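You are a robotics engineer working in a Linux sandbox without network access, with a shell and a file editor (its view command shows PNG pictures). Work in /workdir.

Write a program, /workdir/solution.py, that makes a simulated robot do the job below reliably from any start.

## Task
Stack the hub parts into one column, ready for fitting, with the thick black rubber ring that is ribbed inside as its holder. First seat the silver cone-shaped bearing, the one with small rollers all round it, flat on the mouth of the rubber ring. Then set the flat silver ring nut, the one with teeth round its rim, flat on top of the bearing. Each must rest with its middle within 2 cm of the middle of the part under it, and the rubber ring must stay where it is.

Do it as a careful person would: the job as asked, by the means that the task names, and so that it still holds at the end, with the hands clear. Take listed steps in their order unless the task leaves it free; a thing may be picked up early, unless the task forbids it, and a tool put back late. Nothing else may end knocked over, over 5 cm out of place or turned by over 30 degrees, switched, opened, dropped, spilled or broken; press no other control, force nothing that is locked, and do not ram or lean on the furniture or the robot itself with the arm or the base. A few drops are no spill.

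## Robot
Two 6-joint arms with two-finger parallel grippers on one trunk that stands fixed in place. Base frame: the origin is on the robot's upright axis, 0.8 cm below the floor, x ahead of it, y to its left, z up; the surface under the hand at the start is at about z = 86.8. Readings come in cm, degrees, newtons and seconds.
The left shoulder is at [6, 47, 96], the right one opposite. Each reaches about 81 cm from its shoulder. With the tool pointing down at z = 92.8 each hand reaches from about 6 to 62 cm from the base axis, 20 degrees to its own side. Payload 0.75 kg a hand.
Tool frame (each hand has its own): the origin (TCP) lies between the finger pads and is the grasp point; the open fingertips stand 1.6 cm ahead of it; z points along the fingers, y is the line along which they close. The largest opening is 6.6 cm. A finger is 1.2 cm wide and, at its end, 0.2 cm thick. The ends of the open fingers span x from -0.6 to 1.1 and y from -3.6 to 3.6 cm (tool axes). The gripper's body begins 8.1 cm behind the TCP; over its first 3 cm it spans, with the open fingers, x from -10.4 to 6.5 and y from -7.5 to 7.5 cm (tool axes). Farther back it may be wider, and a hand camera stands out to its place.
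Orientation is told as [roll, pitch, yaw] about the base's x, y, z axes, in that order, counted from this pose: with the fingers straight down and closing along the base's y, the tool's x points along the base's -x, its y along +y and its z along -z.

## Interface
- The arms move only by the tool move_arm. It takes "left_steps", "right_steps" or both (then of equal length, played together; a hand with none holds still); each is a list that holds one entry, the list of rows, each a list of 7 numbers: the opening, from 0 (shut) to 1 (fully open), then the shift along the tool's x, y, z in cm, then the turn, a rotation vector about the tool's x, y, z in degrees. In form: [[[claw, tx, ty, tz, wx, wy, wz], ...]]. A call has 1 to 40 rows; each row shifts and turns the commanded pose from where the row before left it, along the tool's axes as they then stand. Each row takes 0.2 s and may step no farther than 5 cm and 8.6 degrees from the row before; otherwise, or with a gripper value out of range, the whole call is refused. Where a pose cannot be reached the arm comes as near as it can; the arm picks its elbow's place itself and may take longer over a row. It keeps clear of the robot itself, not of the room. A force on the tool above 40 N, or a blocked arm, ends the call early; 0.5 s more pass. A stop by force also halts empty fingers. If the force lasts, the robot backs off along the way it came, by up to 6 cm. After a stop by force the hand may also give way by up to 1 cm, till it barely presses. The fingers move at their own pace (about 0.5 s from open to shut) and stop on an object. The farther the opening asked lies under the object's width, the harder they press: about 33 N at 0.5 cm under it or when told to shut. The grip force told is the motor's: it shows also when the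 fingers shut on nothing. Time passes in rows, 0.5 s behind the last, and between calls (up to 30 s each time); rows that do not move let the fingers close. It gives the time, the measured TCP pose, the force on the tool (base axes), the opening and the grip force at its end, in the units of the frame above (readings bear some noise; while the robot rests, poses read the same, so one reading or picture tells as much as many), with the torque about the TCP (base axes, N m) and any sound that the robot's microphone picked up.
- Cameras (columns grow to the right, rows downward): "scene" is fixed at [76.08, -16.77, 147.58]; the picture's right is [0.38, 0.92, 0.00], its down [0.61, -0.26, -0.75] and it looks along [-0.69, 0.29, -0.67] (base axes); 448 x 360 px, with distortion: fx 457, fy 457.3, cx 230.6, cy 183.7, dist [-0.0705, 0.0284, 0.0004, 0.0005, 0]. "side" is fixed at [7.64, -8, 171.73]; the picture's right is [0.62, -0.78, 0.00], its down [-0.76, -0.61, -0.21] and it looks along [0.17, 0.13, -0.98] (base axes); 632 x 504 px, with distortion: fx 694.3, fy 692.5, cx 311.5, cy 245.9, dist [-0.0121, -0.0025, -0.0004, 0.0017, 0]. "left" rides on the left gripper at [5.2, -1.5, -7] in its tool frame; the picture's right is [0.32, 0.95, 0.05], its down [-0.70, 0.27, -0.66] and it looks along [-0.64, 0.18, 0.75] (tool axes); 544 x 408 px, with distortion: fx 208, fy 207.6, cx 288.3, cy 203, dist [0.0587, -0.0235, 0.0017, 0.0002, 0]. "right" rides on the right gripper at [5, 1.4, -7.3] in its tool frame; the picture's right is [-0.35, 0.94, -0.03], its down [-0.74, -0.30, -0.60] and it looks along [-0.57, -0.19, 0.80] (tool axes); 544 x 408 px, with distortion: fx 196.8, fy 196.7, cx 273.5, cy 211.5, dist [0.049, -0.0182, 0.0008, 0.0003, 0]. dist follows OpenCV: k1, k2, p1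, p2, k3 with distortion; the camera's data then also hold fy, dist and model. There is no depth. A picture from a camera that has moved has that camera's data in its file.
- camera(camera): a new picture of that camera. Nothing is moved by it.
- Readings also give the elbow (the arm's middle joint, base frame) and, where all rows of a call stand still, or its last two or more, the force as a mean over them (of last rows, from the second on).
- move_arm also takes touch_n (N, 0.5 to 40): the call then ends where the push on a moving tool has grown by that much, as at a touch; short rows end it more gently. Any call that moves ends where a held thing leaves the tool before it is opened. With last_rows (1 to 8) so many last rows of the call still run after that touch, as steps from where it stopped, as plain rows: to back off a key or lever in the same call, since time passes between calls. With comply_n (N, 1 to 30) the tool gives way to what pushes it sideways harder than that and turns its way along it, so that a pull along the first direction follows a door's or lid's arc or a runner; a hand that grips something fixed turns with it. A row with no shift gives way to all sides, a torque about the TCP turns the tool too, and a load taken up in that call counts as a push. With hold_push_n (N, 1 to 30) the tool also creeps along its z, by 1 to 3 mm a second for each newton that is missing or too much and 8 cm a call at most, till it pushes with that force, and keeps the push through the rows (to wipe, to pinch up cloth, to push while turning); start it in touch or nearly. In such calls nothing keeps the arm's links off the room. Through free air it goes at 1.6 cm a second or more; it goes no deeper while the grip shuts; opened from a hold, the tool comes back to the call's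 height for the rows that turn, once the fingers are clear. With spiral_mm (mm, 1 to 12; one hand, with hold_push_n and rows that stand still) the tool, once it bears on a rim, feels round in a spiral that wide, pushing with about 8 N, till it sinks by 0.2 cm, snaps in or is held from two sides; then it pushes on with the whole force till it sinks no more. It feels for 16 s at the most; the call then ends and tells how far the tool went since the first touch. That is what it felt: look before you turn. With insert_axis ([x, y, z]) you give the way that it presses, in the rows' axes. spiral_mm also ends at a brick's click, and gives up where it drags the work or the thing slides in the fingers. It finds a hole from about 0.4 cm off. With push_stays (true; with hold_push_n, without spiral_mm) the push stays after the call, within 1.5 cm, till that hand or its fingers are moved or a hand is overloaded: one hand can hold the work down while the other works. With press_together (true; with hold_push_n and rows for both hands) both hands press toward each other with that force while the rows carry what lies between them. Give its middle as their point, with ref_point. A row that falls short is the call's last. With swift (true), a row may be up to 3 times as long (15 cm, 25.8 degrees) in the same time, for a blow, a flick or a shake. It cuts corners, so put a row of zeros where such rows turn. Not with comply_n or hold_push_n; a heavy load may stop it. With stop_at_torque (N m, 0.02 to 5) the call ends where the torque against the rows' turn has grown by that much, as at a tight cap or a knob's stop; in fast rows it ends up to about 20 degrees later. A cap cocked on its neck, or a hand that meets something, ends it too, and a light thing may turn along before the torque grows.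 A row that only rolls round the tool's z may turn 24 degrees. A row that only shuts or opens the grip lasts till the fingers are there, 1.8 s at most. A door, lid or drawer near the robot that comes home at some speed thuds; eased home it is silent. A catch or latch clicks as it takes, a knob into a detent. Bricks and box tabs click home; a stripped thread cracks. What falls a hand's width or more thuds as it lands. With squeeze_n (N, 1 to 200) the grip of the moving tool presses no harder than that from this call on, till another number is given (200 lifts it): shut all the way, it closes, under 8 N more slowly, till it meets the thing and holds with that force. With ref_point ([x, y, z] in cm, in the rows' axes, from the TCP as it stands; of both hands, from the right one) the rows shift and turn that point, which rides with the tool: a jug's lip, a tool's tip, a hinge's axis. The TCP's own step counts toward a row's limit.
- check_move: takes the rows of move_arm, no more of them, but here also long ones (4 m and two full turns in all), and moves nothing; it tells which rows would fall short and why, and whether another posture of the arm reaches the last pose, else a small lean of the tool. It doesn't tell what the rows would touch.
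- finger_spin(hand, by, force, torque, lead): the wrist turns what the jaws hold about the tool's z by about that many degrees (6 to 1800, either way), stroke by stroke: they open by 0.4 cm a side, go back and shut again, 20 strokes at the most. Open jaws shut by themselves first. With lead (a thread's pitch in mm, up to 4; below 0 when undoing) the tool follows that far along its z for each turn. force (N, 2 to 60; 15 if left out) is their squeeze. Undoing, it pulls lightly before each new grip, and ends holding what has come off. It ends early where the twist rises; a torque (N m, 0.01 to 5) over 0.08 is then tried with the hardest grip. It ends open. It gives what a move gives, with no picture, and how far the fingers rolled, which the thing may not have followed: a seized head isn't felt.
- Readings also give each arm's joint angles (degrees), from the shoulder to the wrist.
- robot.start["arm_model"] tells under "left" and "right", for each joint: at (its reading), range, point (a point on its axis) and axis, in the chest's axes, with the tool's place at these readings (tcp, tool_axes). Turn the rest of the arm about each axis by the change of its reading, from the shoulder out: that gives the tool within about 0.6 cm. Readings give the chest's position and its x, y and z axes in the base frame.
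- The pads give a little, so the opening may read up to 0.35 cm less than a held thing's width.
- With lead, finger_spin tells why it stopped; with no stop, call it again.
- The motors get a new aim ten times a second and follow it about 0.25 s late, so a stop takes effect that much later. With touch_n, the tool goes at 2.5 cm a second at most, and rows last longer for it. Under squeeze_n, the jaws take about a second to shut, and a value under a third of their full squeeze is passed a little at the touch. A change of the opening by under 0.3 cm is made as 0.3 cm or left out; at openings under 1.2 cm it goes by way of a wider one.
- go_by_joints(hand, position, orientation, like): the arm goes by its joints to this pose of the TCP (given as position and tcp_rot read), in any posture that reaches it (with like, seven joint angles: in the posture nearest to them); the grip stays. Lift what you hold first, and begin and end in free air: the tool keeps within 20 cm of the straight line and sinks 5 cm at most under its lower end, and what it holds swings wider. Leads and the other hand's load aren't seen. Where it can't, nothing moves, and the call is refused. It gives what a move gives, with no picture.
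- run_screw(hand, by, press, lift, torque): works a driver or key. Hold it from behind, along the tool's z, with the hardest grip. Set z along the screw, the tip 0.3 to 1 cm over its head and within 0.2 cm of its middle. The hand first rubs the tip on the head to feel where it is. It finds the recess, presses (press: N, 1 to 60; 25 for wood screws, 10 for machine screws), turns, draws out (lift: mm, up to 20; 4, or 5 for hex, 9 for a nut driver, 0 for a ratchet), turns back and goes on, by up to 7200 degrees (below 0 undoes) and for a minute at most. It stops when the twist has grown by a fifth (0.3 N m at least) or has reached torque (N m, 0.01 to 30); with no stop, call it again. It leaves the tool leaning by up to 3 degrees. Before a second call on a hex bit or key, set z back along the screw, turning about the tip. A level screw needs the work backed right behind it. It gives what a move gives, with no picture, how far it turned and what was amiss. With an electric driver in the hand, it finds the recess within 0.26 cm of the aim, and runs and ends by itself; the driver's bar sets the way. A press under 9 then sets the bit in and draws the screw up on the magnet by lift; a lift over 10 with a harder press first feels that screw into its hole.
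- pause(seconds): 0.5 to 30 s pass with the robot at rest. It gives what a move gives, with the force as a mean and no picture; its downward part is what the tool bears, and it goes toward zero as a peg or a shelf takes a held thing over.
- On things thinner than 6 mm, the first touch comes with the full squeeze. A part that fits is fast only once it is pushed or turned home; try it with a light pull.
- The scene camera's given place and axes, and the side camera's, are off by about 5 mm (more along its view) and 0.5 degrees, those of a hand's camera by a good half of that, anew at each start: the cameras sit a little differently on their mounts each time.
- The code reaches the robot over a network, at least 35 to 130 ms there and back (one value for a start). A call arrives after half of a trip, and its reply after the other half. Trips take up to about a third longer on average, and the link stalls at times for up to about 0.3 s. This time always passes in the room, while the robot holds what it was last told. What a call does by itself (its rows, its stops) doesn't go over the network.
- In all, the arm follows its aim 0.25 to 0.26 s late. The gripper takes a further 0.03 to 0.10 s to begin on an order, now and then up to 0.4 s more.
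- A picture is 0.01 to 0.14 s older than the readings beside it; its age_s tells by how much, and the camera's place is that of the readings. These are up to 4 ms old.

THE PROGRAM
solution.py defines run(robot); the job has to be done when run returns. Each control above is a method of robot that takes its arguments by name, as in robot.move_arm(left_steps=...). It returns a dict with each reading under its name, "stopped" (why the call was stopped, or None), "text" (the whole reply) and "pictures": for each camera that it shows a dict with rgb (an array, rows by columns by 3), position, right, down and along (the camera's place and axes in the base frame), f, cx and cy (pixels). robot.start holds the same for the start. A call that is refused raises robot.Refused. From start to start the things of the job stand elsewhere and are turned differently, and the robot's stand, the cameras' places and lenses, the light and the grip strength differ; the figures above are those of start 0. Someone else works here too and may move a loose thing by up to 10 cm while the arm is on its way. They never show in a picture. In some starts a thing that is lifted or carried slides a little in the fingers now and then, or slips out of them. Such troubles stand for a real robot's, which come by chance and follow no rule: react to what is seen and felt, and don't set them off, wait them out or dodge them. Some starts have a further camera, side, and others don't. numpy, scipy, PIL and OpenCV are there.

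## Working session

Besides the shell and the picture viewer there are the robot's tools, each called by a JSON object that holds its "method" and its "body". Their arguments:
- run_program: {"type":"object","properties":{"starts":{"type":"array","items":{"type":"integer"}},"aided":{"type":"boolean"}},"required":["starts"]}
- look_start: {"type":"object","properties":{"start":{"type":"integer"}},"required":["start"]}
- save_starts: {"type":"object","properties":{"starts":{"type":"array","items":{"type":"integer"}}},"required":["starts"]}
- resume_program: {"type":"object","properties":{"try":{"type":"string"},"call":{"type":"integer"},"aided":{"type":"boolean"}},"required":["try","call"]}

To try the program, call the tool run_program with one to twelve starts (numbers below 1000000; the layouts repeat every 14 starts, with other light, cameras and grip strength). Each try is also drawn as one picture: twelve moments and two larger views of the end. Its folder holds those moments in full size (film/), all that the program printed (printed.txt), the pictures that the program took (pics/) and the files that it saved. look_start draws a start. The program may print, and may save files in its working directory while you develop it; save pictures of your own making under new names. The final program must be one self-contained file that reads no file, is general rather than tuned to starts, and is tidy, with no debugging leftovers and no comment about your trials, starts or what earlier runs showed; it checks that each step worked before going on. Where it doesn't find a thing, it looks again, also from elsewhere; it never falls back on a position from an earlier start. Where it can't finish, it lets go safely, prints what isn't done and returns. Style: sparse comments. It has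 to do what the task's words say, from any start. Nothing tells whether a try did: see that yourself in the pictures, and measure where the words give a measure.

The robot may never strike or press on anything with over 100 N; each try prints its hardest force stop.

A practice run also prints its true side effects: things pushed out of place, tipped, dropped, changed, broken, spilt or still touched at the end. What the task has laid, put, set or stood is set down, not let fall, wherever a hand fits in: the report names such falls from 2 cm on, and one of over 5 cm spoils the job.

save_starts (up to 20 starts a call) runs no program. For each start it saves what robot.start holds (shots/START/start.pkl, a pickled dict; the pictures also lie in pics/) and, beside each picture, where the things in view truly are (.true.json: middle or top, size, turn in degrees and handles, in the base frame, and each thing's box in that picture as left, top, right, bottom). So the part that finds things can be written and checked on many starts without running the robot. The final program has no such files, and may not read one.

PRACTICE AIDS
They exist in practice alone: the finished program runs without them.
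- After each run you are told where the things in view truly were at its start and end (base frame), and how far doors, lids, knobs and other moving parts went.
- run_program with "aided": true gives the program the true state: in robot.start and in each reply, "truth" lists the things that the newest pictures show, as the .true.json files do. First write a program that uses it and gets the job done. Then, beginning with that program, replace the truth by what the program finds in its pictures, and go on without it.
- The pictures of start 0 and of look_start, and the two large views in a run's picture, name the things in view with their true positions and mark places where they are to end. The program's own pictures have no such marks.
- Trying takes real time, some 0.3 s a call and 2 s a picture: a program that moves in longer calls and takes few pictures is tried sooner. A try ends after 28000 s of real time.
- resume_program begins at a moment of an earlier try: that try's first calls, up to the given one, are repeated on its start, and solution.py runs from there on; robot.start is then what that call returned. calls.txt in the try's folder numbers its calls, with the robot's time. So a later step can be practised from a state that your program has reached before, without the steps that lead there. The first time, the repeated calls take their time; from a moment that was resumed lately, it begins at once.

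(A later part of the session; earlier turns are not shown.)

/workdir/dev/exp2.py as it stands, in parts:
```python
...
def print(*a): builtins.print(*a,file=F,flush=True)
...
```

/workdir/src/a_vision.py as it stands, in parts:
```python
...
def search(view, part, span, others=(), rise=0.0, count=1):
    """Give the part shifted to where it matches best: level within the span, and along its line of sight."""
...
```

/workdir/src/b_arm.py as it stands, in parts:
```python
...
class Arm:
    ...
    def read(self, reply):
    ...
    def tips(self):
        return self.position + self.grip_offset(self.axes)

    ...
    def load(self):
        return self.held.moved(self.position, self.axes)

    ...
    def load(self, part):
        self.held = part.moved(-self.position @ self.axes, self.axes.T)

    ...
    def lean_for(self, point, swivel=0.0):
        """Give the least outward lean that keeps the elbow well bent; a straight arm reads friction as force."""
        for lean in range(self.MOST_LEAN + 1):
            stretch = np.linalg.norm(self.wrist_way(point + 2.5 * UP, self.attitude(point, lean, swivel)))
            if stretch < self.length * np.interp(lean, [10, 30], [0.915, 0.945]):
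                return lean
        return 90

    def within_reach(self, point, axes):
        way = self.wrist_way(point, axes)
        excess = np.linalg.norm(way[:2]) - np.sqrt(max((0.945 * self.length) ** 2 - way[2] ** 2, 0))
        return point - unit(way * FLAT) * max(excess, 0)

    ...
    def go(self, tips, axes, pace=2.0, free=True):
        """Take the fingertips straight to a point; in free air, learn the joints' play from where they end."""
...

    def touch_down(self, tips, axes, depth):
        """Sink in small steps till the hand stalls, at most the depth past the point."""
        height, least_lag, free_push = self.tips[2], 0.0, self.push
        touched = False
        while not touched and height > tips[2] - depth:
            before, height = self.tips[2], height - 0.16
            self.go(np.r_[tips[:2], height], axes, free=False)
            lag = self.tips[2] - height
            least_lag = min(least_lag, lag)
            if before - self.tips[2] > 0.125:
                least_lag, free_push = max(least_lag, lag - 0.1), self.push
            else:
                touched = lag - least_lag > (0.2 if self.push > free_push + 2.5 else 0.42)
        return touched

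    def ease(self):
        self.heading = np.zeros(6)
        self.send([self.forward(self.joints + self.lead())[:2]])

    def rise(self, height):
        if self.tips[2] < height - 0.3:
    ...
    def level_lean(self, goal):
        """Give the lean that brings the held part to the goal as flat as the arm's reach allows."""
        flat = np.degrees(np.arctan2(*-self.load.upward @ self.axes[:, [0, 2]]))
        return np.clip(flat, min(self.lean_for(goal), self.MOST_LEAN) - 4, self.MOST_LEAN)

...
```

{"method": "run_program", "body": {"starts": [14,16,17,18,19,20,21,22,23,24,25,26], "aided": true}}

```text
start 14: the program ran to its end; ended at 112 s after 111 calls; force stops 0; side effects: none; picture: runs/015_start14/film.png
truly, at the start (base frame, cm): taper roller bearing middle [34.1, 15.4, 87.6], turned 177.0 degrees; ribbed rubber ring middle [35.0, -0.5, 88.2], turned -94.0 degrees; toothed ring nut middle [34.1, -12.1, 87.4], turned 120.0 degrees; push-fit air connector middle [61.5, -17.0, 88.2], turned 165.0 degrees; rusty mounting plate middle [61.7, -10.5, 87.4], turned -58.0 degrees; rusty stud hook middle [60.8, 9.4, 87.9], turned -121.0 degrees; bolt gauge block middle [54.7, -43.0, 89.3], turned -92.0 degrees; long guard bracket middle [61.8, 5.8, 87.7], turned -145.0 degrees; adjustable link rod middle [64.1, 2.1, 87.8], turned 129.0 degrees; air tube middle [68.9, -24.6, 87.4]
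truly, at the end (base frame, cm): taper roller bearing middle [35.2, -0.6, 90.3], turned 168.0 degrees; ribbed rubber ring middle [35.1, -0.5, 88.2], turned -93.0 degrees; toothed ring nut middle [35.1, -0.6, 91.6], turned 128.0 degrees; bolt gauge block middle [54.7, -43.0, 89.3], turned -92.0 degrees; sorting tray middle [55.1, -59.5, 88.6], turned -89.0 degrees; parts scale middle [64.2, 48.3, 87.7], turned -89.0 degrees; sorting tray middle [66.4, -46.2, 88.6], turned -93.0 degrees; push-fit air connector middle [61.5, -17.0, 88.2], turned 165.0 degrees; eight millimetre washer middle [57.8, -63.5, 87.3], turned -101.0 degrees; air tube middle [68.9, -24.6, 87.4]; rusty stud hook middle [60.8, 9.4, 87.9], turned -121.0 degrees; rusty mounting plate middle [61.7, -10.5, 87.4], turned -58.0 degrees; sorting tray middle [66.1, -59.7, 88.6], turned -91.0 degrees

start 16: the program ran to its end; ended at 940 s after 960 calls; force stops 0; side effects: none; picture: runs/015_start16/film.png
truly, at the start (base frame, cm): taper roller bearing middle [40.1, 15.7, 87.6], turned -34.0 degrees; ribbed rubber ring middle [41.5, 3.4, 88.3], turned 47.0 degrees; toothed ring nut middle [41.6, -7.4, 87.4], turned 126.0 degrees; rusty stud hook middle [61.7, 19.1, 88.0], turned -113.0 degrees; push-fit air connector middle [64.6, -12.2, 88.2], turned 170.0 degrees; rusty mounting plate middle [64.2, -5.7, 87.5], turned -54.0 degrees; long guard bracket middle [62.9, 10.6, 87.8], turned -140.0 degrees; adjustable link rod middle [65.5, 7.1, 87.9], turned 134.0 degrees; bolt gauge block middle [59.6, -40.1, 89.4], turned -92.0 degrees; parts scale tare button middle [53.6, 46.9, 88.8], slid to -0.0 (shut 0.0, open 0.2); rod end middle [70.4, 12.0, 87.6], turned 134.0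 degrees; air tube middle [72.6, -19.1, 87.4]; stepped clamp middle [68.8, 29.7, 87.5], turned -11.0 degrees; slide clip middle [72.3, 20.2, 87.4], turned -142.0 degrees; grey mounting plate middle [72.5, 2.9, 87.7], turned 52.0 degrees
truly, at the end (base frame, cm): taper roller bearing middle [41.5, 3.4, 90.4], turned -45.0 degrees; ribbed rubber ring middle [41.5, 3.4, 88.3], turned 47.0 degrees; toothed ring nut middle [42.9, -8.9, 87.4], turned 125.0 degrees; bolt gauge block middle [59.6, -40.1, 89.4], turned -92.0 degrees; rusty stud hook middle [61.7, 19.1, 88.0], turned -113.0 degrees; sorting tray middle [61.8, -55.0, 88.6], turned -85.0 degrees; stepped clamp middle [68.8, 29.7, 87.5], turned -11.0 degrees; sorting tray middle [71.9, -40.9, 88.6], turned -89.0 degrees; push-fit air connector middle [64.6, -12.2, 88.2], turned 170.0 degrees; long guard bracket middle [62.9, 10.6, 87.8], turned -140.0 degrees
truly, parts that move: parts scale tare button slides from 0 (shut) to 2 (open) mm: -0 at the start, -0 to -0 on the way, -0 at the end
Setback: the ring nut does not get to the middle of the stack
Setback: the ring nut does not get to the middle of the stack
Setback: the ring nut does not get to the middle of the stack
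Setback: the ring nut does not get to the middle of the stack
Setback: the ring nut does not get to the middle of the stack
Setback: stopped in row 1 (right hand): the held thing left the tool; the commanded pose is now the measured one
Setback: the ring nut does not get to the middle of the stack
Setback: the ring nut does not get to the middle of the stack
Setback: the ring nut does not get to the middle of the stack
Setback: the ring nut does not get to the middle of the stack
Setback: the ring nut does not get to the middle of the stack
Setback: the ring nut does not get to the middle of the stack
Setback: the ring nut does not get to the middle of the stack

start 17: the program ran to its end; ended at 109 s after 99 calls; force stops 0; side effects: none; picture: runs/015_start17/film.png
truly, at the start (base frame, cm): taper roller bearing middle [38.5, 14.7, 87.3], turned 11.0 degrees; ribbed rubber ring middle [37.1, 1.9, 88.0], turned 80.0 degrees; toothed ring nut middle [52.9, -5.4, 87.1], turned 82.0 degrees; push-fit air connector middle [65.1, -14.7, 87.9], turned 166.0 degrees; rusty mounting plate middle [65.2, -8.2, 87.2], turned -58.0 degrees; long guard bracket middle [63.2, 7.8, 87.5], turned -142.0 degrees; bolt gauge block middle [54.6, -41.4, 89.1], turned -92.0 degrees; adjustable link rod middle [67.5, 4.4, 87.6], turned 130.0 degrees; air tube middle [72.5, -22.3, 87.1]; grey mounting plate middle [73.7, -0.3, 87.4], turned 56.0 degrees
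truly, at the end (base frame, cm): taper roller bearing middle [37.1, 2.0, 90.1], turned 0.0 degrees; ribbed rubber ring middle [37.1, 1.9, 88.0], turned 80.0 degrees; toothed ring nut middle [37.3, 2.0, 91.4], turned 100.0 degrees; bolt gauge block middle [54.6, -41.4, 89.1], turned -92.0 degrees; parts scale tare button middle [58.8, 45.0, 88.5], slid to -0.0 (shut 0.0, open 0.2); sorting tray middle [58.9, -57.2, 88.3], turned -89.0 degrees; parts scale middle [67.3, 50.6, 87.5], turned -89.0 degrees; sorting tray middle [70.1, -43.9, 88.3], turned -93.0 degrees; push-fit air connector middle [65.1, -14.7, 87.9], turned 166.0 degrees; stepped clamp middle [70.1, 22.6, 87.2], turned 30.0 degrees; six by twenty hex bolt middle [73.0, -40.8, 87.4], turned 92.0 degrees
truly, parts that move: parts scale tare button slides from 0 (shut) to 2 (open) mm: -0 at the start, -0 to -0 on the way, -0 at the end

start 18: the program ran to its end; ended at 118 s after 110 calls; force stops 0; side effects: none; picture: runs/015_start18/film.png
truly, at the start (base frame, cm): taper roller bearing middle [47.6, 17.1, 86.3], turned 30.0 degrees; ribbed rubber ring middle [35.7, -1.1, 86.9], turned 40.0 degrees; toothed ring nut middle [45.5, -17.9, 86.1], turned -9.0 degrees; push-fit air connector middle [59.9, -19.5, 86.9], turned 166.0 degrees; rusty stud hook middle [58.3, 8.6, 86.6], turned -137.0 degrees; rusty mounting plate middle [59.9, -13.0, 86.1], turned -57.0 degrees; long guard bracket middle [59.7, 3.3, 86.4], turned -144.0 degrees; stepped clamp middle [63.7, 19.2, 86.1], turned 59.0 degrees; parts scale tare button middle [52.8, 40.1, 87.4], slid to -0.0 (shut 0.0, open 0.2); adjustable link rod middle [62.0, -0.3, 86.5], turned 131.0 degrees; grey mounting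 plate middle [68.0, -6.8, 86.3], turned 57.0 degrees; air tube middle [67.4, -27.0, 86.1]; rod end middle [67.3, 4.2, 86.3], turned 131.0 degrees; slide clip middle [69.7, 12.3, 86.0], turned -146.0 degrees; bolt gauge block middle [54.3, -48.6, 88.0], turned -90.0 degrees; air tube middle [71.4, -26.5, 86.0]
truly, at the end (base frame, cm): taper roller bearing middle [35.7, -1.2, 89.0], turned 17.0 degrees; ribbed rubber ring middle [35.7, -1.1, 86.9], turned 40.0 degrees; toothed ring nut middle [35.8, -1.1, 90.3], turned 11.0 degrees; parts scale tare button middle [52.8, 40.1, 87.4], slid to -0.0 (shut 0.0, open 0.2); bolt gauge block middle [54.3, -48.6, 88.0], turned -90.0 degrees; parts scale middle [61.2, 45.9, 86.4], turned -88.0 degrees; six by twenty hex bolt middle [63.2, -45.6, 86.3], turned 102.0 degrees; push-fit air connector middle [59.9, -19.5, 86.9], turned 166.0 degrees; sorting tray middle [54.3, -62.1, 87.3], turned -88.0 degrees; six by twenty hex bolt middle [65.9, -45.4, 86.3], turned -78.0 degrees; sorting tray middle [65.3, -48.7, 87.3], turned -92.0 degrees; stepped clamp middle [63.7, 19.2, 86.1], turned 59.0 degrees; air tube middle [67.4, -27.0, 86.1]; six by twenty hex bolt middle [68.2, -45.5, 86.3], turned 93.0 degrees; rusty mounting plate middle [59.9, -13.0, 86.1], turned -57.0 degrees; scouring pad middle [35.3, 73.5, 86.0]
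truly, parts that move: parts scale tare button slides from 0 (shut) to 2 (open) mm: -0 at the start, -0 to -0 on the way, -0 at the end

start 19: the program ran to its end; ended at 105 s after 101 calls; force stops 0; side effects: none; picture: runs/015_start19/film.png
truly, at the start (base frame, cm): taper roller bearing middle [47.2, 19.6, 85.8], turned 53.0 degrees; ribbed rubber ring middle [39.5, 4.7, 86.5], turned -91.0 degrees; toothed ring nut middle [37.3, -10.1, 85.6], turned -88.0 degrees; rusty stud hook middle [60.4, 8.0, 86.2], turned -80.0 degrees; long guard bracket middle [62.0, 6.0, 86.0], turned -146.0 degrees; adjustable link rod middle [64.2, 2.3, 86.1], turned 129.0 degrees; stepped clamp middle [66.6, 20.1, 85.7], turned 28.0 degrees; push-fit air connector middle [61.4, -16.8, 86.4], turned 164.0 degrees; rusty mounting plate middle [61.6, -10.3, 85.7], turned -59.0 degrees; rod end middle [69.6, 6.6, 85.8], turned 129.0 degrees; slide clip middle [72.3, 14.7, 85.6], turned -148.0 degrees; grey mounting plate middle [69.4, -2.8, 85.9], turned 44.0 degrees
truly, at the end (base frame, cm): taper roller bearing middle [39.5, 4.7, 88.6], turned 33.0 degrees; ribbed rubber ring middle [39.5, 4.7, 86.5], turned -91.0 degrees; toothed ring nut middle [39.6, 5.0, 89.9], turned -82.0 degrees; bolt gauge block middle [54.8, -45.7, 87.6], turned -92.0 degrees; eight millimetre washer middle [51.9, -55.4, 85.6], turned 76.0 degrees; sorting tray middle [54.2, -59.1, 86.8], turned -90.0 degrees; six by twenty hex bolt middle [63.8, -42.9, 85.9], turned 100.0 degrees; six by twenty hex bolt middle [66.4, -42.9, 85.9], turned -80.0 degrees; sorting tray middle [65.8, -46.1, 86.8], turned -94.0 degrees; push-fit air connector middle [61.4, -16.8,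 86.4], turned 164.0 degrees; eight millimetre washer middle [56.9, -63.2, 85.6], turned -102.0 degrees; six by twenty hex bolt middle [68.7, -43.0, 85.9], turned 91.0 degrees; stepped clamp middle [66.6, 20.1, 85.7], turned 28.0 degrees; air tube middle [68.6, -24.5, 85.6]; rusty mounting plate middle [61.6, -10.3, 85.7], turned -59.0 degrees; rusty stud hook middle [60.4, 8.0, 86.2], turned -80.0 degrees
truly, parts that move: parts scale tare button slides from 0 (shut) to 2 (open) mm: -0 at the start, -0 to -0 on the way, -0 at the end

start 20: the program ran to its end; ended at 94 s after 101 calls; force stops 0; side effects: none; picture: runs/015_start20/film.png
truly, at the start (base frame, cm): taper roller bearing middle [38.7, 28.5, 87.5], turned 72.0 degrees; ribbed rubber ring middle [38.0, 13.8, 88.1], turned 153.0 degrees; toothed ring nut middle [47.4, 8.9, 87.3], turned 88.0 degrees; parts scale tare button middle [50.2, 51.1, 88.7], slid to -0.0 (shut 0.0, open 0.2); push-fit air connector middle [61.3, -8.5, 88.1], turned 169.0 degrees; rusty mounting plate middle [61.1, -2.0, 87.4], turned -55.0 degrees; rusty stud hook middle [57.4, 21.7, 87.9], turned -119.0 degrees; adjustable link rod middle [62.6, 10.8, 87.7], turned 133.0 degrees; stepped clamp middle [61.5, 29.9, 87.4], turned -1.0 degrees; long guard bracket middle [60.1, 14.3, 87.6], turned -141.0 degrees; parts scale middle [59.2, 55.9, 87.6], turned -95.0 degrees; grey mounting plate middle [69.6, 7.0, 87.6], turned 71.0 degrees
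truly, at the end (base frame, cm): taper roller bearing middle [37.9, 13.8, 90.3], turned 59.0 degrees; ribbed rubber ring middle [38.0, 13.8, 88.1], turned 153.0 degrees; toothed ring nut middle [37.9, 13.8, 91.6], turned 89.0 degrees; parts scale tare button middle [50.2, 51.1, 88.7], slid to -0.0 (shut 0.0, open 0.2); bolt gauge block middle [57.2, -37.8, 89.2], turned -87.0 degrees; sorting tray middle [57.8, -51.3, 88.5], turned -85.0 degrees; rusty stud hook middle [57.4, 21.7, 87.9], turned -119.0 degrees; stepped clamp middle [61.5, 29.9, 87.4], turned -1.0 degrees; six by twenty hex bolt middle [66.0, -34.3, 87.5], turned 105.0 degrees; parts scale middle [59.2, 55.9, 87.6], turned -95.0 degrees; sorting tray middle [68.2, -37.3, 88.5], turned -89.0 degrees; six by twenty hex bolt middle [68.6, -34.0, 87.5], turned -75.0 degrees; long guard bracket middle [60.1, 14.3, 87.6], turned -141.0 degrees; eight millimetre nut middle [69.0, -47.2, 87.5], turned -87.0 degrees; six by twenty hex bolt middle [70.9, -34.0, 87.5], turned 95.0 degrees; channel bracket middle [70.4, 37.8, 88.6], turned 88.0 degrees
truly, parts that move: parts scale tare button slides from 0 (shut) to 2 (open) mm: -0 at the start, -0 to -0 on the way, -0 at the end

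start 21: the program ran to its end; ended at 97 s after 94 calls; force stops 0; side effects: none; picture: runs/015_start21/film.png
truly, at the start (base frame, cm): taper roller bearing middle [32.9, 8.0, 86.1], turned 55.0 degrees; ribbed rubber ring middle [42.0, 4.3, 86.8], turned 123.0 degrees; toothed ring nut middle [46.5, -26.4, 85.9], turned 103.0 degrees; push-fit air connector middle [62.6, -22.4, 86.7], turned 160.0 degrees; rusty mounting plate middle [63.4, -16.0, 86.0], turned -64.0 degrees; rusty stud hook middle [66.7, 8.8, 86.5], turned -106.0 degrees; long guard bracket middle [65.1, 0.2, 86.3], turned -151.0 degrees; adjustable link rod middle [67.0, -3.6, 86.4], turned 124.0 degrees; rod end middle [72.7, 0.2, 86.1], turned 124.0 degrees; air tube middle [69.2, -30.7, 85.9]; bolt gauge block middle [53.7, -50.7, 87.9], turned -97.0 degrees; stepped clamp middle [74.2, 17.1, 86.0], turned 27.0 degrees; slide clip middle [76.0, 8.0, 85.8], turned -153.0 degrees; parts scale tare button middle [62.0, 39.0, 87.3], slid to -0.0 (shut 0.0, open 0.2)
truly, at the end (base frame, cm): taper roller bearing middle [42.1, 4.2, 88.9], turned 59.0 degrees; ribbed rubber ring middle [42.0, 4.3, 86.8], turned 123.0 degrees; toothed ring nut middle [42.3, 4.2, 90.2], turned 129.0 degrees; bolt gauge block middle [53.7, -50.7, 87.9], turned -97.0 degrees; parts scale tare button middle [62.0, 39.0, 87.3], slid to -0.0 (shut 0.0, open 0.2); push-fit air connector middle [62.6, -22.4, 86.7], turned 160.0 degrees; sorting tray middle [52.0, -64.1, 87.1], turned -95.0 degrees; six by twenty hex bolt middle [65.5, -48.8, 86.2], turned -85.0 degrees; sorting tray middle [64.6, -52.0, 87.1], turned -99.0 degrees; air tube middle [69.2, -30.7, 85.9]; rusty mounting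 plate middle [63.4, -16.0, 86.0], turned -64.0 degrees; eight millimetre washer middle [54.3, -68.4, 85.8], turned -107.0 degrees; parts scale middle [71.4, 43.0, 86.3], turned -100.0 degrees; scouring pad middle [49.1, 72.8, 85.9]
truly, parts that move: parts scale tare button slides from 0 (shut) to 2 (open) mm: -0 at the start, -0 to -0 on the way, -0 at the end

start 22: the program ran to its end; ended at 151 s after 145 calls; force stops 0; side effects: none; picture: runs/015_start22/film.png
truly, at the start (base frame, cm): taper roller bearing middle [28.4, 24.1, 86.8], turned 35.0 degrees; ribbed rubber ring middle [36.7, 13.1, 87.5], turned -61.0 degrees; toothed ring nut middle [44.3, -12.5, 86.6], turned 166.0 degrees; rusty stud hook middle [60.0, 19.6, 87.2], turned -126.0 degrees; push-fit air connector middle [64.4, -11.2, 87.4], turned 173.0 degrees; parts scale tare button middle [55.2, 43.2, 88.0], slid to -0.0 (shut 0.0, open 0.2); rusty mounting plate middle [63.7, -4.7, 86.7], turned -51.0 degrees; long guard bracket middle [61.7, 11.5, 87.0], turned -138.0 degrees; adjustable link rod middle [64.4, 8.2, 87.1], turned 137.0 degrees; stepped clamp middle [68.2, 27.5, 86.7], turned 22.0 degrees; grey mounting plate middle [70.0, 2.2, 86.9], turned 73.0 degrees; rod end middle [69.2, 13.2, 86.8], turned 137.0 degrees; slide clip middle [71.9, 21.0, 86.6], turned -162.0 degrees; parts scale middle [57.5, 53.2, 87.0], turned -46.0 degrees; air tube middle [72.6, -17.7, 86.6]; channel bracket middle [72.9, 35.7, 87.9], turned 88.0 degrees
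truly, at the end (base frame, cm): taper roller bearing middle [36.7, 13.1, 89.6], turned 33.0 degrees; ribbed rubber ring middle [36.7, 13.1, 87.5], turned -61.0 degrees; toothed ring nut middle [36.8, 12.9, 90.9], turned -166.0 degrees; parts scale tare button middle [55.2, 43.2, 88.0], slid to -0.0 (shut 0.0, open 0.2); bolt gauge block middle [62.0, -40.7, 88.6], turned -84.0 degrees; parts scale middle [57.5, 53.2, 87.0], turned -46.0 degrees; rusty stud hook middle [60.0, 19.6, 87.2], turned -126.0 degrees; sorting tray middle [63.4, -54.1, 87.8], turned -82.0 degrees; stepped clamp middle [68.2, 27.5, 86.7], turned 22.0 degrees; long guard bracket middle [61.7, 11.5, 87.0], turned -138.0 degrees; channel bracket middle [72.9, 35.7, 87.9], turned 88.0 degrees; sorting tray middle [73.0, -39.5, 87.8], turned -86.0 degrees; push-fit air connector middle [64.4, -11.2, 87.4], turned 173.0 degrees
truly, parts that move: parts scale tare button slides from 0 (shut) to 2 (open) mm: -0 at the start, -0 to -0 on the way, -0 at the end

start 23: the program ran to its end; ended at 104 s after 103 calls; force stops 0; side effects: none; picture: runs/015_start23/film.png
truly, at the start (base frame, cm): taper roller bearing middle [46.6, 18.4, 86.1], turned 2.0 degrees; ribbed rubber ring middle [44.4, -2.1, 86.8], turned -152.0 degrees; toothed ring nut middle [48.1, -15.2, 86.0], turned 146.0 degrees; rusty stud hook middle [62.1, 0.3, 86.5], turned -109.0 degrees; rusty mounting plate middle [63.2, -19.5, 86.0], turned -62.0 degrees; long guard bracket middle [63.4, -3.9, 86.3], turned -147.0 degrees; push-fit air connector middle [62.6, -26.0, 86.8], turned 162.0 degrees; adjustable link rod middle [66.3, -7.0, 86.4], turned 126.0 degrees; parts scale tare button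 middle [59.0, 35.6, 87.3], slid to -0.0 (shut 0.0, open 0.2); stepped clamp middle [69.1, 10.8, 86.0], turned -7.0 degrees; rod end middle [71.9, -2.9, 86.2], turned 126.0 degrees; grey mounting plate middle [73.8, -13.6, 86.2], turned 67.0 degrees
truly, at the end (base frame, cm): taper roller bearing middle [44.5, -2.1, 88.9], turned -8.0 degrees; ribbed rubber ring middle [44.4, -2.1, 86.8], turned -152.0 degrees; toothed ring nut middle [44.6, -1.9, 90.2], turned 156.0 degrees; parts scale tare button middle [59.0, 35.6, 87.3], slid to -0.0 (shut 0.0, open 0.2); bolt gauge block middle [54.8, -54.6, 87.9], turned -95.0 degrees; push-fit air connector middle [62.6, -26.0, 86.8], turned 162.0 degrees; scouring pad middle [45.4, 68.6, 85.9]; six by twenty hex bolt middle [64.0, -52.2, 86.2], turned 98.0 degrees; rusty mounting plate middle [63.2, -19.5, 86.0], turned -62.0 degrees; parts scale middle [68.7, 38.8, 86.3], turned -104.0 degrees; six by twenty hex bolt middle [66.6, -52.3, 86.2], turned -83.0 degrees; air tube middle [69.6, -34.0, 86.0]; sorting tray middle [53.7, -68.0, 87.2], turned -93.0 degrees; sorting tray middle [65.8, -55.5, 87.2], turned -97.0 degrees; six by twenty hex bolt middle [68.9, -52.5, 86.2], turned 88.0 degrees
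truly, parts that move: parts scale tare button slides from 0 (shut) to 2 (open) mm: -0 at the start, -0 to -0 on the way, -0 at the end

start 24: the program ran to its end; ended at 106 s after 101 calls; force stops 0; side effects: none; picture: runs/015_start24/film.png
truly, at the start (base frame, cm): taper roller bearing middle [49.8, 24.7, 86.0], turned 144.0 degrees; ribbed rubber ring middle [33.2, -6.3, 86.7], turned 89.0 degrees; toothed ring nut middle [42.2, -11.7, 85.8], turned 2.0 degrees; rusty stud hook middle [59.1, 13.2, 86.4], turned -116.0 degrees; push-fit air connector middle [62.6, -17.5, 86.6], turned 166.0 degrees; rusty mounting plate middle [62.7, -11.1, 85.9], turned -58.0 degrees; adjustable link rod middle [64.9, 1.6, 86.3], turned 130.0 degrees; long guard bracket middle [62.6, 5.3, 86.2], turned -144.0 degrees; parts scale tare button middle [55.8, 42.1, 87.2], slid to -0.0 (shut 0.0, open 0.2); stepped clamp middle [66.0, 23.8, 85.9], turned 11.0 degrees; air tube middle [70.1, -25.0, 85.8]; bolt gauge block middle [56.4, -44.4, 87.8], turned -100.0 degrees; rod end middle [70.1, 6.1, 86.0], turned 130.0 degrees; grey mounting plate middle [74.1, -2.6, 86.1], turned 80.0 degrees; slide clip middle [72.9, 16.2, 85.8], turned 178.0 degrees
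truly, at the end (base frame, cm): taper roller bearing middle [33.2, -6.5, 88.8], turned 111.0 degrees; ribbed rubber ring middle [33.2, -6.3, 86.7], turned 89.0 degrees; toothed ring nut middle [33.4, -6.6, 90.1], turned 11.0 degrees; parts scale tare button middle [55.8, 42.1, 87.2], slid to -0.0 (shut 0.0, open 0.2); bolt gauge block middle [56.4, -44.4, 87.8], turned -100.0 degrees; parts scale middle [64.2, 47.8, 86.2], turned -88.0 degrees; sorting tray middle [56.9, -60.1, 87.0], turned -88.0 degrees; six by twenty hex bolt middle [65.9, -43.6, 86.1], turned 102.0 degrees; push-fit air connector middle [62.6, -17.5, 86.6], turned 166.0 degrees; rusty stud hook middle [59.1, 13.2, 86.4], turned -116.0 degrees; stepped clamp middle [66.0, 23.8, 85.9], turned 11.0 degrees; six by twenty hex bolt middle [68.5, -43.5, 86.1], turned -78.0 degrees; sorting tray middle [68.0, -46.7, 87.0], turned -92.0 degrees; six by twenty hex bolt middle [70.9, -43.6, 86.1], turned 92.0 degrees; air tube middle [70.1, -25.0, 85.8]; rusty mounting plate middle [62.7, -11.1, 85.9], turned -58.0 degrees
truly, parts that move: parts scale tare button slides from 0 (shut) to 2 (open) mm: -0 at the start, -0 to -0 on the way, -0 at the end

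start 25: the program ran to its end; ended at 116 s after 114 calls; force stops 0; side effects: none; picture: runs/015_start25/film.png
truly, at the start (base frame, cm): taper roller bearing middle [36.1, 20.2, 87.2], turned -159.0 degrees; ribbed rubber ring middle [40.0, 5.7, 87.8], turned -44.0 degrees; toothed ring nut middle [47.5, -16.7, 87.0], turned -164.0 degrees; rusty stud hook middle [61.1, 18.8, 87.5], turned -163.0 degrees; long guard bracket middle [61.9, 10.7, 87.3], turned -144.0 degrees; parts scale tare button middle [55.0, 47.5, 88.3], slid to -0.0 (shut 0.0, open 0.2); adjustable link rod middle [64.2, 7.1, 87.4], turned 131.0 degrees; stepped clamp middle [67.5, 29.4, 87.0], turned 38.0 degrees; rod end middle [69.5, 11.6, 87.2], turned 131.0 degrees; push-fit air connector middle [62.0, -12.1, 87.8], turned 166.0 degrees; slide clip middle [71.9, 19.7, 86.9], turned -146.0 degrees; rusty mounting plate middle [62.0, -5.6, 87.1], turned -57.0 degrees; bolt gauge block middle [51.9, -36.7, 88.9], turned -99.0 degrees; grey mounting plate middle [71.3, 1.3, 87.2], turned 55.0 degrees
truly, at the end (base frame, cm): taper roller bearing middle [39.9, 5.6, 90.0], turned -169.0 degrees; ribbed rubber ring middle [40.0, 5.7, 87.8], turned -43.0 degrees; toothed ring nut middle [39.9, 5.7, 91.3], turned -141.0 degrees; bolt gauge block middle [51.9, -36.7, 88.9], turned -99.0 degrees; parts scale tare button middle [55.0, 47.5, 88.3], slid to -0.0 (shut 0.0, open 0.2); sorting tray middle [56.3, -54.7, 88.2], turned -88.0 degrees; rusty stud hook middle [61.1, 18.8, 87.5], turned -163.0 degrees; sorting tray middle [67.4, -41.2, 88.2], turned -92.0 degrees; parts scale middle [63.4, 53.3, 87.3], turned -88.0 degrees; six by twenty hex bolt middle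 [67.9, -38.0, 87.2], turned -78.0 degrees; stepped clamp middle [67.5, 29.4, 87.0], turned 38.0 degrees; six by twenty hex bolt middle [70.3, -38.1, 87.2], turned 93.0 degrees; push-fit air connector middle [62.0, -12.1, 87.8], turned 166.0 degrees; sorting tray middle [67.3, -54.7, 88.2], turned -90.0 degrees; long guard bracket middle [61.9, 10.7, 87.3], turned -144.0 degrees
truly, parts that move: parts scale tare button slides from 0 (shut) to 2 (open) mm: -0 at the start, -0 to -0 on the way, -0 at the end

start 26: the program ran to its end; ended at 181 s after 178 calls; force stops 0; side effects: none; picture: runs/015_start26/film.png
truly, at the start (base frame, cm): taper roller bearing middle [36.6, 24.0, 86.9], turned -146.0 degrees; ribbed rubber ring middle [34.7, 8.1, 87.5], turned 124.0 degrees; toothed ring nut middle [46.4, -14.1, 86.7], turned 171.0 degrees; rusty stud hook middle [62.1, 20.1, 87.3], turned -111.0 degrees; parts scale tare button middle [54.5, 51.2, 88.1], slid to -0.0 (shut 0.0, open 0.2); long guard bracket middle [65.4, 12.9, 87.0], turned -140.0 degrees; stepped clamp middle [71.6, 31.9, 86.8], turned -4.0 degrees; push-fit air connector middle [67.0, -9.9, 87.5], turned 170.0 degrees; adjustable link rod middle [68.0, 9.4, 87.1], turned 134.0 degrees; rusty mounting plate middle [66.7, -3.4, 86.8], turned -54.0 degrees; slide clip middle [74.8, 22.5, 86.6], turned -142.0 degrees; bolt gauge block middle [61.6, -32.6, 88.6], turned -139.0 degrees; rod end middle [72.9, 14.3, 86.9], turned 134.0 degrees; parts scale middle [64.1, 54.7, 87.0], turned -103.0 degrees; amber reflector middle [78.9, 18.5, 86.5], turned -142.0 degrees; grey mounting plate middle [73.1, 2.9, 87.0], turned 76.0 degrees
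truly, at the end (base frame, cm): taper roller bearing middle [34.6, 8.2, 89.7], turned -161.0 degrees; ribbed rubber ring middle [34.7, 8.1, 87.5], turned 124.0 degrees; toothed ring nut middle [34.6, 7.9, 91.0], turned -163.0 degrees; parts scale tare button middle [54.5, 51.2, 88.1], slid to -0.0 (shut 0.0, open 0.2); bolt gauge block middle [61.6, -32.6, 88.6], turned -139.0 degrees; rusty stud hook middle [62.1, 20.1, 87.3], turned -111.0 degrees; sorting tray middle [64.3, -52.7, 87.9], turned -84.0 degrees; parts scale middle [64.1, 54.7, 87.0], turned -103.0 degrees; stepped clamp middle [71.6, 31.9, 86.8], turned -4.0 degrees
truly, parts that move: parts scale tare button slides from 0 (shut) to 2 (open) mm: -0 at the start, -0 to -0 on the way, -0 at the end
Setback: the ring nut does not get to the middle of the stack
```

```bash
cd /workdir && for s in 16 26; do awk '/PICK right/{f=1} f' runs/015_start$s/out.txt | awk '/ SET /{f=1} f' | sed -E 's/<(rubber ring|ring nut|bearing) \[[^]]*\]/</; s/ tilt \[ *-?0\. +-?0\.\]//; s/ dq \[[^]]*\]//' | cut -c1-120 | head -32; echo; done
```

```text
72 SET [41.17 3.22 90.91] 19.0
73 go r [40.74 -6.28 92.2 ] err [-0.05 0.01 -0.21] 0--0+0 -9.0 4.13
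74 go r [41.02 2.78 92.17] err [-0.03 -0.13 -0.24] ++--+0 -4.4 4.13
75 in hand < tilt [-2.6 -2.9] sc 0.86 d [-0.63 0.96 0.59] t3> tool [0.67 -0. 1.84] [-14.67 0.54] 0.0
75 ring < sc 1.00 d [-0.64 1.08 0.49] t0> None
75 over [0.13 -1.53 0.3 ] 1.06
76 go r [40.25 3.38 93.05] err [0.23 0.01 -0.02] +---++ -3.9 4.13
77 in hand < tilt [-3.2 -2.8] sc 0.92 d [-0.62 0.97 0.6 ] t3> tool [0.66 0.02 1.81] [-14.47 0.96] 0.0
77 ring < sc 0.85 d [-0.7 0.97 0.64] t0> None
77 over [-0.59 -0.81 1.04] 1.2
78 go r [40.22 3.36 93.61] err [0.23 0.05 0.4 ] +-+--+ -4.6 4.13
79 in hand < tilt [-3.2 -3.1] sc 0.94 d [-0.66 1.01 0.69] t3> tool [0.69 0. 1.77] [-14.57 0.78] 0.0
79 ring < sc 0.92 d [-0.71 0.96 0.67] t0> None
79 over [-0.61 -0.86 1.6 ] 1.63
80 go r [40.05 3.16 93.44] err [-0.04 0.06 0.23] +-+--+ 1.6 4.13
81 in hand < tilt [-3. -2.7] sc 0.92 d [-0.65 0.98 0.64] t3> tool [0.72 0. 1.73] [-15. 0.87] 0.0
81 ring < sc 0.85 d [-0.69 0.95 0.66] t0> None
81 over [-0.83 -1.09 1.49] 1.48
82 go r [40.01 3.16 93.34] err [-0.07 0.11 0.19] +-+--+ 0.7 4.13
83 in hand < tilt [-2.7 -2.6] sc 0.96 d [-0.73 0.95 0.76] t3> tool [0.76 0.03 1.7 ] [-15.16 0.59] 0.0
83 ring < sc 0.84 d [-0.71 0.96 0.66] t0> None
83 over [-0.89 -1.12 1.41] 1.41
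84 go r [40.23 3.29 93.05] err [0.15 0. -0.08] -+-+-- -1.6 4.13
85 in hand < tilt [-2.7 -2.7] sc 0.93 d [-0.72 0.9 0.68] t3> tool [0.76 0.04 1.69] [-15.29 0.72] 0.0
85 ring < sc 0.85 d [-0.72 0.99 0.61] t0> None
85 over [-0.67 -1.01 1.18] 1.13
86 go r [40.23 3.29 93.05] err [0.13 -0.01 -0.02] -+-+++ -3.1 4.13
87 in hand < tilt [-2.7 -2.7] sc 0.94 d [-0.73 0.88 0.69] t3> tool [0.77 0.03 1.67] [-15.34 0.74] 0.0
87 ring < sc 0.85 d [-0.72 0.97 0.62] t0> None
87 over [-0.68 -1.01 1.18] 1.19
88 go r [40.26 3.35 93.02] err [0.19 -0. -0.04] -+-+++ 4.7 4.13
89 in hand < tilt [-2.6 -2.9] sc 0.95 d [-0.78 0.93 0.66] t4> tool [0.77 0.03 1.67] [-15.43 0.52] 0.0

82 SET [34.54 8.3 90.24] 21.0
83 go r [46. -13.42 89.44] err [0.04 -0.02 -0.16] 0--0+0 -9.2 4.14
84 go r [38.49 0.66 89.59] err [-0.07 -0.09 -0. ] ++-++- -3.3 4.14
85 in hand < tilt [-1.2 -2.2] sc 0.99 d [-0.51 0.64 0.21] t2> tool [0.84 0.07 1.68] [-17.9 0.04] 0.0
86 go r [38.45 0.72 91.43] err [0.03 0.07 -0.31] +--++- -9.9 4.14
87 !! 30.1 None []
87 go r [34.2 8.09 91.74] err [-0.03 0.19 -0. ] ++-++- -6.1 4.14
88 in hand < tilt [-1.2 -2.4] sc 0.96 d [-0.57 0.64 0.27] t2> tool [0.83 0.04 1.67] [-17.77 0.11] 0.0
88 ring < sc 1.00 d [-0.6 0.66 0.28] t0> None
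88 over [0.1 -0.68 1.03] 1.45
89 !! 30.1 None []
89 go r [33.87 8.13 91.43] err [-0.07 -0.06 -0.48] +-+--+ 1.5 4.14
90 in hand < tilt [-1.4 -2. ] sc 0.88 d [-0.52 0.58 0.26] t2> tool [0.84 0.06 1.67] [-17.87 -0.07] 0.0
90 ring < sc 0.78 d [-0.57 0.69 0.25] t0> None
90 over [-0.28 -0.67 0.75] 0.73
91 go r [33.72 8.33 92.06] err [0.01 0.17 0.18] +--+++ -8.7 4.14
92 in hand < tilt [-1.2 -2.6] sc 0.91 d [-0.59 0.57 0.3 ] t2> tool [0.85 0.07 1.65] [-17.85 0.07] 0.0
92 ring < sc 1.00 d [-0.62 0.65 0.31] t0> None
92 over [-0.41 -0.45 1.33] 1.39
93 !! 33.1 None []
93 go r [33.68 8.27 91.81] err [-0.03 0.16 -0.12] --++-+ 1.9 4.14
94 in hand < tilt [-1.1 -2.7] sc 0.86 d [-0.59 0.65 0.25] t2> tool [0.81 0.06 1.67] [-17.74 -0.09] 0.0
94 ring < sc 0.92 d [-0.6 0.68 0.29] t0> None
94 over [-0.43 -0.49 1.1 ] 1.08
95 go r [33.91 8.25 91.9 ] err [0.04 -0.05 -0.01] ---+-+ -5.1 4.14
96 in hand < tilt [-1.2 -2.6] sc 0.87 d [-0.59 0.55 0.25] t3> tool [0.88 0.04 1.63] [-17.98 -0.09] 0.0
96 ring < sc 1.00 d [-0.6 0.63 0.31] t0> None
96 over [-0.23 -0.55 1.18] 1.21
97 go r [33.91 8.26 91.9 ] err [0.05 -0.04 -0.02] ---+-+ -5.5 4.14
98 in hand < tilt [-1.1 -2.5] sc 0.86 d [-0.59 0.55 0.26] t3> tool [0.89 0.04 1.62] [-18.04 -0.1 ] 0.0
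98 ring < sc 1.00 d [-0.6 0.64 0.32] t0> None
98 over [-0.23 -0.56 1.19] 1.19
```

```bash
cd /workdir && grep -n -B9 -A14 'held thing left' runs/015_start16/out.txt | cut -d- -f2- | sed -E 's/<(rubber ring|ring nut|bearing) \[[^]]*\]/</; s/ tilt \[ *-?0\. +-?0\.\]//; s/ dq \[[^]]*\]//' | cut -c1-130 | head -26; for d in runs/015_*; do echo -n "$d: "; grep '!!' $d/out.txt | awk '{print $3}' | sort -n | tail -3 | tr '\n' ' '; echo -n ' | '; grep INSPECT $d/out.txt | grep -o 'sc [0-9.]*' | head -3| tr '\n' ' '; grep -c ASIDE $d/out.txt; done
```

```text
435 go r [42.5 -8.45 87.88] err [0.04 -0.04 0.38] --++-- 0.2 6.6
436 go r [42.56 -8.41 87.87] err [0.11 -0.05 0.53] --++-- -0.2 6.6
437 go r [42.55 -8.38 87.86] err [0.12 -0.02 0.68] --++-- 1.0 6.6
438 go r [42.55 -8.42 87.66] err [0.09 -0.05 0.64] --++-- 1.6 6.6
439 go r [42.57 -8.4 87.67] err [0.12 -0.05 0.81] --++-- 1.5 6.6
440 go r [42.59 -8.36 87.67] err [0.16 -0.04 0.97] --++-- 1.5 6.6
441 follow < tilt [0.5 -0.4] sc 0.74 d [-0.13 0.5 0.39] t0>
441 touched True [0.09 0.16 -0.03] 0.44 skew [0.94 2.79 -0.02]
442 go r [42.5 -8.38 87.61] err [0.08 0.07 0.68] --++-- 0.3 6.6
611:443 !! 3.3 stopped in row 1 (right hand): the held thing left the tool; the commanded pose is now the measured one []
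612:443 SETBACK stopped in row 1 (right hand): the held thing left the tool; the commanded pose is now the measured one
444 go r [42.49 -8.16 91.62] err [0.13 0.07 0.37] 0---++ -8.2 0.0
447 go r [42.41 -8.07 94.13] err [0.01 0.06 0.04] 0---++ -8.6 1.6
449 go r [42.36 -8.09 95.73] err [-0.06 0.02 -0.01] 0---++ -7.6 6.6
450 go r [32.75 -36.69 106.13] err [-0.18 0.14 0.41] --+-++ 4.0 6.6
451 go l [40.38 4.67 93.31] err [0.57 0.05 -1.17] ++--+- -5.1 6.6
452 ring < sc 0.98 d [-0.4 -0.13 -0.27] t0> None
452 seat False < tilt [-0.2 0.3] sc 0.75 d [-0.37 -0.16 -0.16] t0> [0.03 -0.03 0.07] 0.29
452 seat True < sc 0.66 d [-0.29 -0.23 -0.33] t0> [0.11 -0.1 -0.1 ] 0.31
452 seat False < tilt [3.6 -4. ] sc 0.87 d [-2.15 12.25 3.26] t0> [-0.25 0.29 -0.82] 0.03
452 seat True < sc 0.52 d [-1.97 12.04 4.05] t0> [-0.03 0.05 -0.02] 0.08
452 INSPECT 2 < tilt [-0.2 0.3] sc 0.75 d [-0.33 -0.2 -0.23] t0> [0.07 -0.06 0. ]
453 go l [40.51 4.48 95.51] err [0.23 -0.03 -0.23] +---+- -8.6 6.6
454 go l [39.66 5.2 95.97] err [0.34 0.08 -0.46] +-+--+ 4.6 6.6
455 ring < sc 1.00 d [-0.44 -0.11 -0.24] t0> None
runs/015_start14:  | sc 0.77 sc 0.75 0
runs/015_start16: 3.3 30.3  | sc 0.72 sc 0.63 sc 0.71 12
runs/015_start17:  | sc 0.85 sc 0.76 0
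runs/015_start18: 32.0 32.8 34.5  | sc 0.76 sc 0.76 0
runs/015_start19: 31.1 33.0 37.4  | sc 0.80 sc 0.78 0
runs/015_start20:  | sc 0.79 sc 0.63 0
runs/015_start21: 30.7 32.4  | sc 0.82 sc 0.75 0
runs/015_start22:  | sc 0.72 sc 0.68 1
runs/015_start23: 32.8 33.4 34.2  | sc 0.74 sc 0.76 0
runs/015_start24: 30.7 31.7  | sc 0.84 sc 0.75 0
runs/015_start25: 30.8 31.2 31.2  | sc 0.74 sc 0.71 0
runs/015_start26: 30.1 31.4 33.1  | sc 0.72 sc 0.73 sc 0.71 1
```

```bash
cd /workdir && cat > dev/seat.py <<'EOF'
import re,glob,sys,numpy as np,json
np.set_printoptions(precision=2,suppress=True,linewidth=170)
R={2:[],3:[]}
for f in sorted(sum((glob.glob(f'runs/{a}_*/out.txt') for a in sys.argv[1:]),[])):
    cur=[]
    for l in open(f):
        m=re.search(r'seat False <(\w[\w ]*) \[.*tilt \[(.*?)\] sc ([\d.]+).*> \[(.*?)\] ([\d.]+)',l)
        if m: cur+=[float(m[3]),float(m[4].split()[2]),np.hypot(*map(float,m[2].split())),float(m[5])]
        if 'INSPECT' in l:
            k=int(l.split()[2])
            if k in R and len(cur)==8: R[k].append(cur)
            cur=[]
for k,r in R.items(): print(k,len(r),'\n',np.percentile(r,[0,50,100],axis=0))
S={}
for i in range(40):
    for t in json.load(open(f'shots/{i}/pics/000_scene.true.json'))['things']:
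        if t['name'] in('ribbed rubber ring','taper roller bearing','toothed ring nut'): S.setdefault(t['name'],[]).append(t['size'])
for k,v in S.items(): print(k,np.min(v,0),np.max(v,0))
EOF
python3 dev/seat.py 014 015; cat runs/015*/out.txt | grep -E 'touched' | sed 's/.*\] \(.*\) skew.*/\1/' | sort -n | tr '\n' ' '; echo;  cat runs/015*/out.txt | grep 'set at' | awk '{print $NF}' | sort -n | tr '\n' ' '
```

```text
2 44 
 [[ 0.62 -0.26  0.28  0.15  0.59 -1.13  1.71  0.  ]
 [ 0.71 -0.15  1.2   0.29  0.85 -0.87  5.23  0.03]
 [ 0.85  0.12  2.44  0.4   1.    0.67 21.82  0.08]]
3 14 
 [[ 0.38  0.47  0.73  0.03  0.47 -0.3   0.61  0.03]
 [ 0.59  0.96  2.28  0.06  0.75  0.06  1.53  0.11]
 [ 0.71  1.1  10.01  0.08  0.78  0.24  9.01  0.21]]
taper roller bearing [4.6 4.5 1.5] [4.6 4.5 1.5]
ribbed rubber ring [7.1 7.1 2.8] [7.1 7.1 2.8]
toothed ring nut [4.4 4.4 1.1] [4.4 4.4 1.1]
-0.51 -0.18 -0.14 -0.13 -0.13 -0.13 -0.11 -0.11 -0.11 -0.1 -0.09 -0.09 -0.09 -0.08 -0.08 -0.08 -0.07 -0.07 -0.06 -0.06 -0.05 -0.05 -0.05 -0.04 -0.04 -0.03 -0.03 -0.03 -0.03 -0.03 -0.03 -0.02 -0.02 -0.02 -0.01 -0.01 -0.01 0.02 0.11 0.44 
-0.32 -0.27 -0.23 -0.22 -0.22 -0.22 -0.2 -0.2 -0.2 -0.15 -0.15 -0.11 -0.1 -0.08 -0.07 -0.05 -0.05 -0.03 -0.02 0.07 0.13 0.39 0.46 0.59 
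```

```bash
cd /workdir && cat > dev/touch.py <<'EOF'
import re,glob,sys,numpy as np
for f in sorted(sum((glob.glob(f'runs/{a}*/out.txt') for a in sys.argv[1:]),[])):
    cur=[];n=0
    for l in open(f):
        m=re.search(r'go (\w) \[(.*?)\] err \[(.*?)\] dq \[.*?\] (\S+) (\S+) (\S+)',l)
        if m: cur.append((m[1],float(m[2].split()[2]),float(m[3].split()[2]),float(m[5])))
        elif ('touched' in l or 'set at' in l):
            tail=re.sub(r'.*\] ','',l.split('skew')[0]).strip(); n+=1
            if n<5 and (last[0][0]=='r' or abs(float(tail))>0.25): print(f[9:16],l.split()[1][:3],last[0][0],tail.rjust(5),' '.join('%.2f/%.0f'%(c[2],c[3]) for c in last[-9:]))
        elif cur: last,cur=cur,[]
EOF
python3 dev/touch.py 015
```

```text
start14 tou r -0.11 0.07/6 -0.24/6 -0.18/7 -0.07/6 0.01/6 -0.05/6 0.06/9
start16 tou r -0.04 -0.03/6 -0.34/1 -0.28/2 -0.24/2 -0.10/4
start16 tou r -0.06 -0.01/7 -0.18/4 -0.02/5 0.03/6 -0.00/6 0.03/6 0.15/4 0.31/7 0.47/7
start17 set l  0.59 0.03/-0 0.13/-1 0.30/-2 0.44/-3
start17 tou r  -0.1 -0.15/5 -0.02/5 0.05/6 -0.11/4 -0.03/5 0.12/10
start17 set r -0.05 -0.17/5 -0.27/-0 -0.12/4 -0.02/6
start18 set l  0.46 0.06/-2 -0.02/-1 0.12/1 0.29/5
start18 tou r -0.01 -0.06/7 -0.11/2 -0.11/6 0.04/6 0.00/6 0.10/9
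start19 set l -0.27 -0.12/6 -0.09/6 -0.06/6 -0.06/5 0.05/7 0.10/12 0.21/14
start19 tou r -0.04 0.02/6 -0.08/6 -0.04/6 -0.07/6 -0.10/6 0.02/12 0.17/15
start19 set r -0.32 0.04/6 -0.38/6 -0.24/7 -0.24/9 -0.17/13 -0.03/11 0.01/3 0.17/6
start21 tou r  0.11 -0.02/6 0.13/6 0.09/7 0.07/6 0.11/6 0.20/10 0.35/12
start21 set r  0.39 0.18/2 0.13/2 0.25/2 0.06/-2 0.24/2
start22 tou r -0.03 0.02/6 0.01/5 0.01/6 -0.03/6 -0.00/5 0.04/6 0.18/9
start23 tou r -0.09 0.12/7 -0.05/7 -0.10/6 -0.08/6 -0.11/6 -0.13/6 0.01/9 0.16/15
start23 set r -0.08 0.06/2 0.17/-1 0.33/-0 0.42/2 0.44/1 0.55/2 0.47/-1 0.62/2 0.74/3
start24 tou r -0.13 -0.13/6 0.06/6 -0.03/6 0.02/5 0.01/6 0.09/6 0.22/13
start24 set r -0.22 -0.03/3 0.14/6 0.14/7 0.12/6 0.18/6 0.10/5 0.20/8 0.34/10
start25 tou r -0.02 -0.05/5 -0.07/5 -0.04/6 -0.12/4 -0.01/5 0.07/8 0.22/8
start25 set r -0.07 0.31/3 0.47/1
start26 tou r -0.03 -0.06/7 -0.05/6 -0.04/6 -0.05/7 -0.06/6 0.10/11 0.25/15
start26 tou r -0.03 -0.04/6 -0.14/6 -0.11/6 -0.04/7 -0.03/7 0.03/11 0.20/13
```

```bash
cd /workdir && grep -h -B26 -A6 'touched.* -0.51 ' runs/015_*/out.txt | grep -E 'follow|touched|PICK|gripped|in hand' | sed -E 's/<(rubber ring|ring nut|bearing) \[[^]]*\]/</' | cut -c1-130; python3 - <<'EOF'
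s=open('/workdir/src/b_arm.py').read()
old=s[s.index('    def touch_down'):s.index('    def ease')]
new='''    def touch_down(self, tips, axes, depth):
        """Sink in small steps till the hand bears on something, at most the depth past the point; tell if it does."""
        height, free_push = self.tips[2], self.push
        lag = least_lag = 0.0
        while lag < 1.7:
            before, height = self.tips[2], height - 0.16
            if before < tips[2] - depth:
                return False
            self.go(np.r_[tips[:2], height], axes, free=False)
            lag = self.tips[2] - height
            least_lag = min(least_lag, lag)
            if before - self.tips[2] > 0.125:
                least_lag, free_push = max(least_lag, lag - 0.1), self.push
            elif lag - least_lag > (0.2 if self.push > free_push + 2.5 else 0.42):
                # Sticking joints stall the hand too, so above the point only a clear push counts.
                if self.tips[2] < tips[2] + 0.1 or self.push > max(free_push, 5) + 8:
                    break
        return True

'''
s=s.replace(old,new)
s=s.replace("[0.915, 0.945]","[0.915, 0.937]").replace("(0.945 * self.length)","(0.96 * self.length)").replace("self.MOST_LEAN) - 4, self.MOST_LEAN)","self.MOST_LEAN) - 2, self.MOST_LEAN)")
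open('/workdir/src/b_arm.py','w').write(s)
EOF
```

```text
408 PICK right < tilt [0. 0.] sc 0.00 d [-0.33 0.48 0.32] t0> 16 60
413 follow < tilt [-0.1 1.5] sc 0.92 d [-0.12 0.35 0.42] t0>
415 follow < tilt [0.1 0.3] sc 0.89 d [-0.16 0.54 0.38] t0>
417 follow < tilt [-0.1 0.1] sc 0.77 d [-0.15 0.53 0.36] t0>
426 follow < tilt [-0.3 4.9] sc 0.69 d [-0.11 0.16 0.8 ] t0>
426 touched True [0.43 0.16 -0.12] -0.51 skew [4.33 0.22 0.11]
428 follow < tilt [-0. -4.2] sc 0.86 d [-0.14 0.83 0.4 ] t0>
430 follow < tilt [0.4 -0.7] sc 0.78 d [-0.18 0.56 0.41] t0>
```

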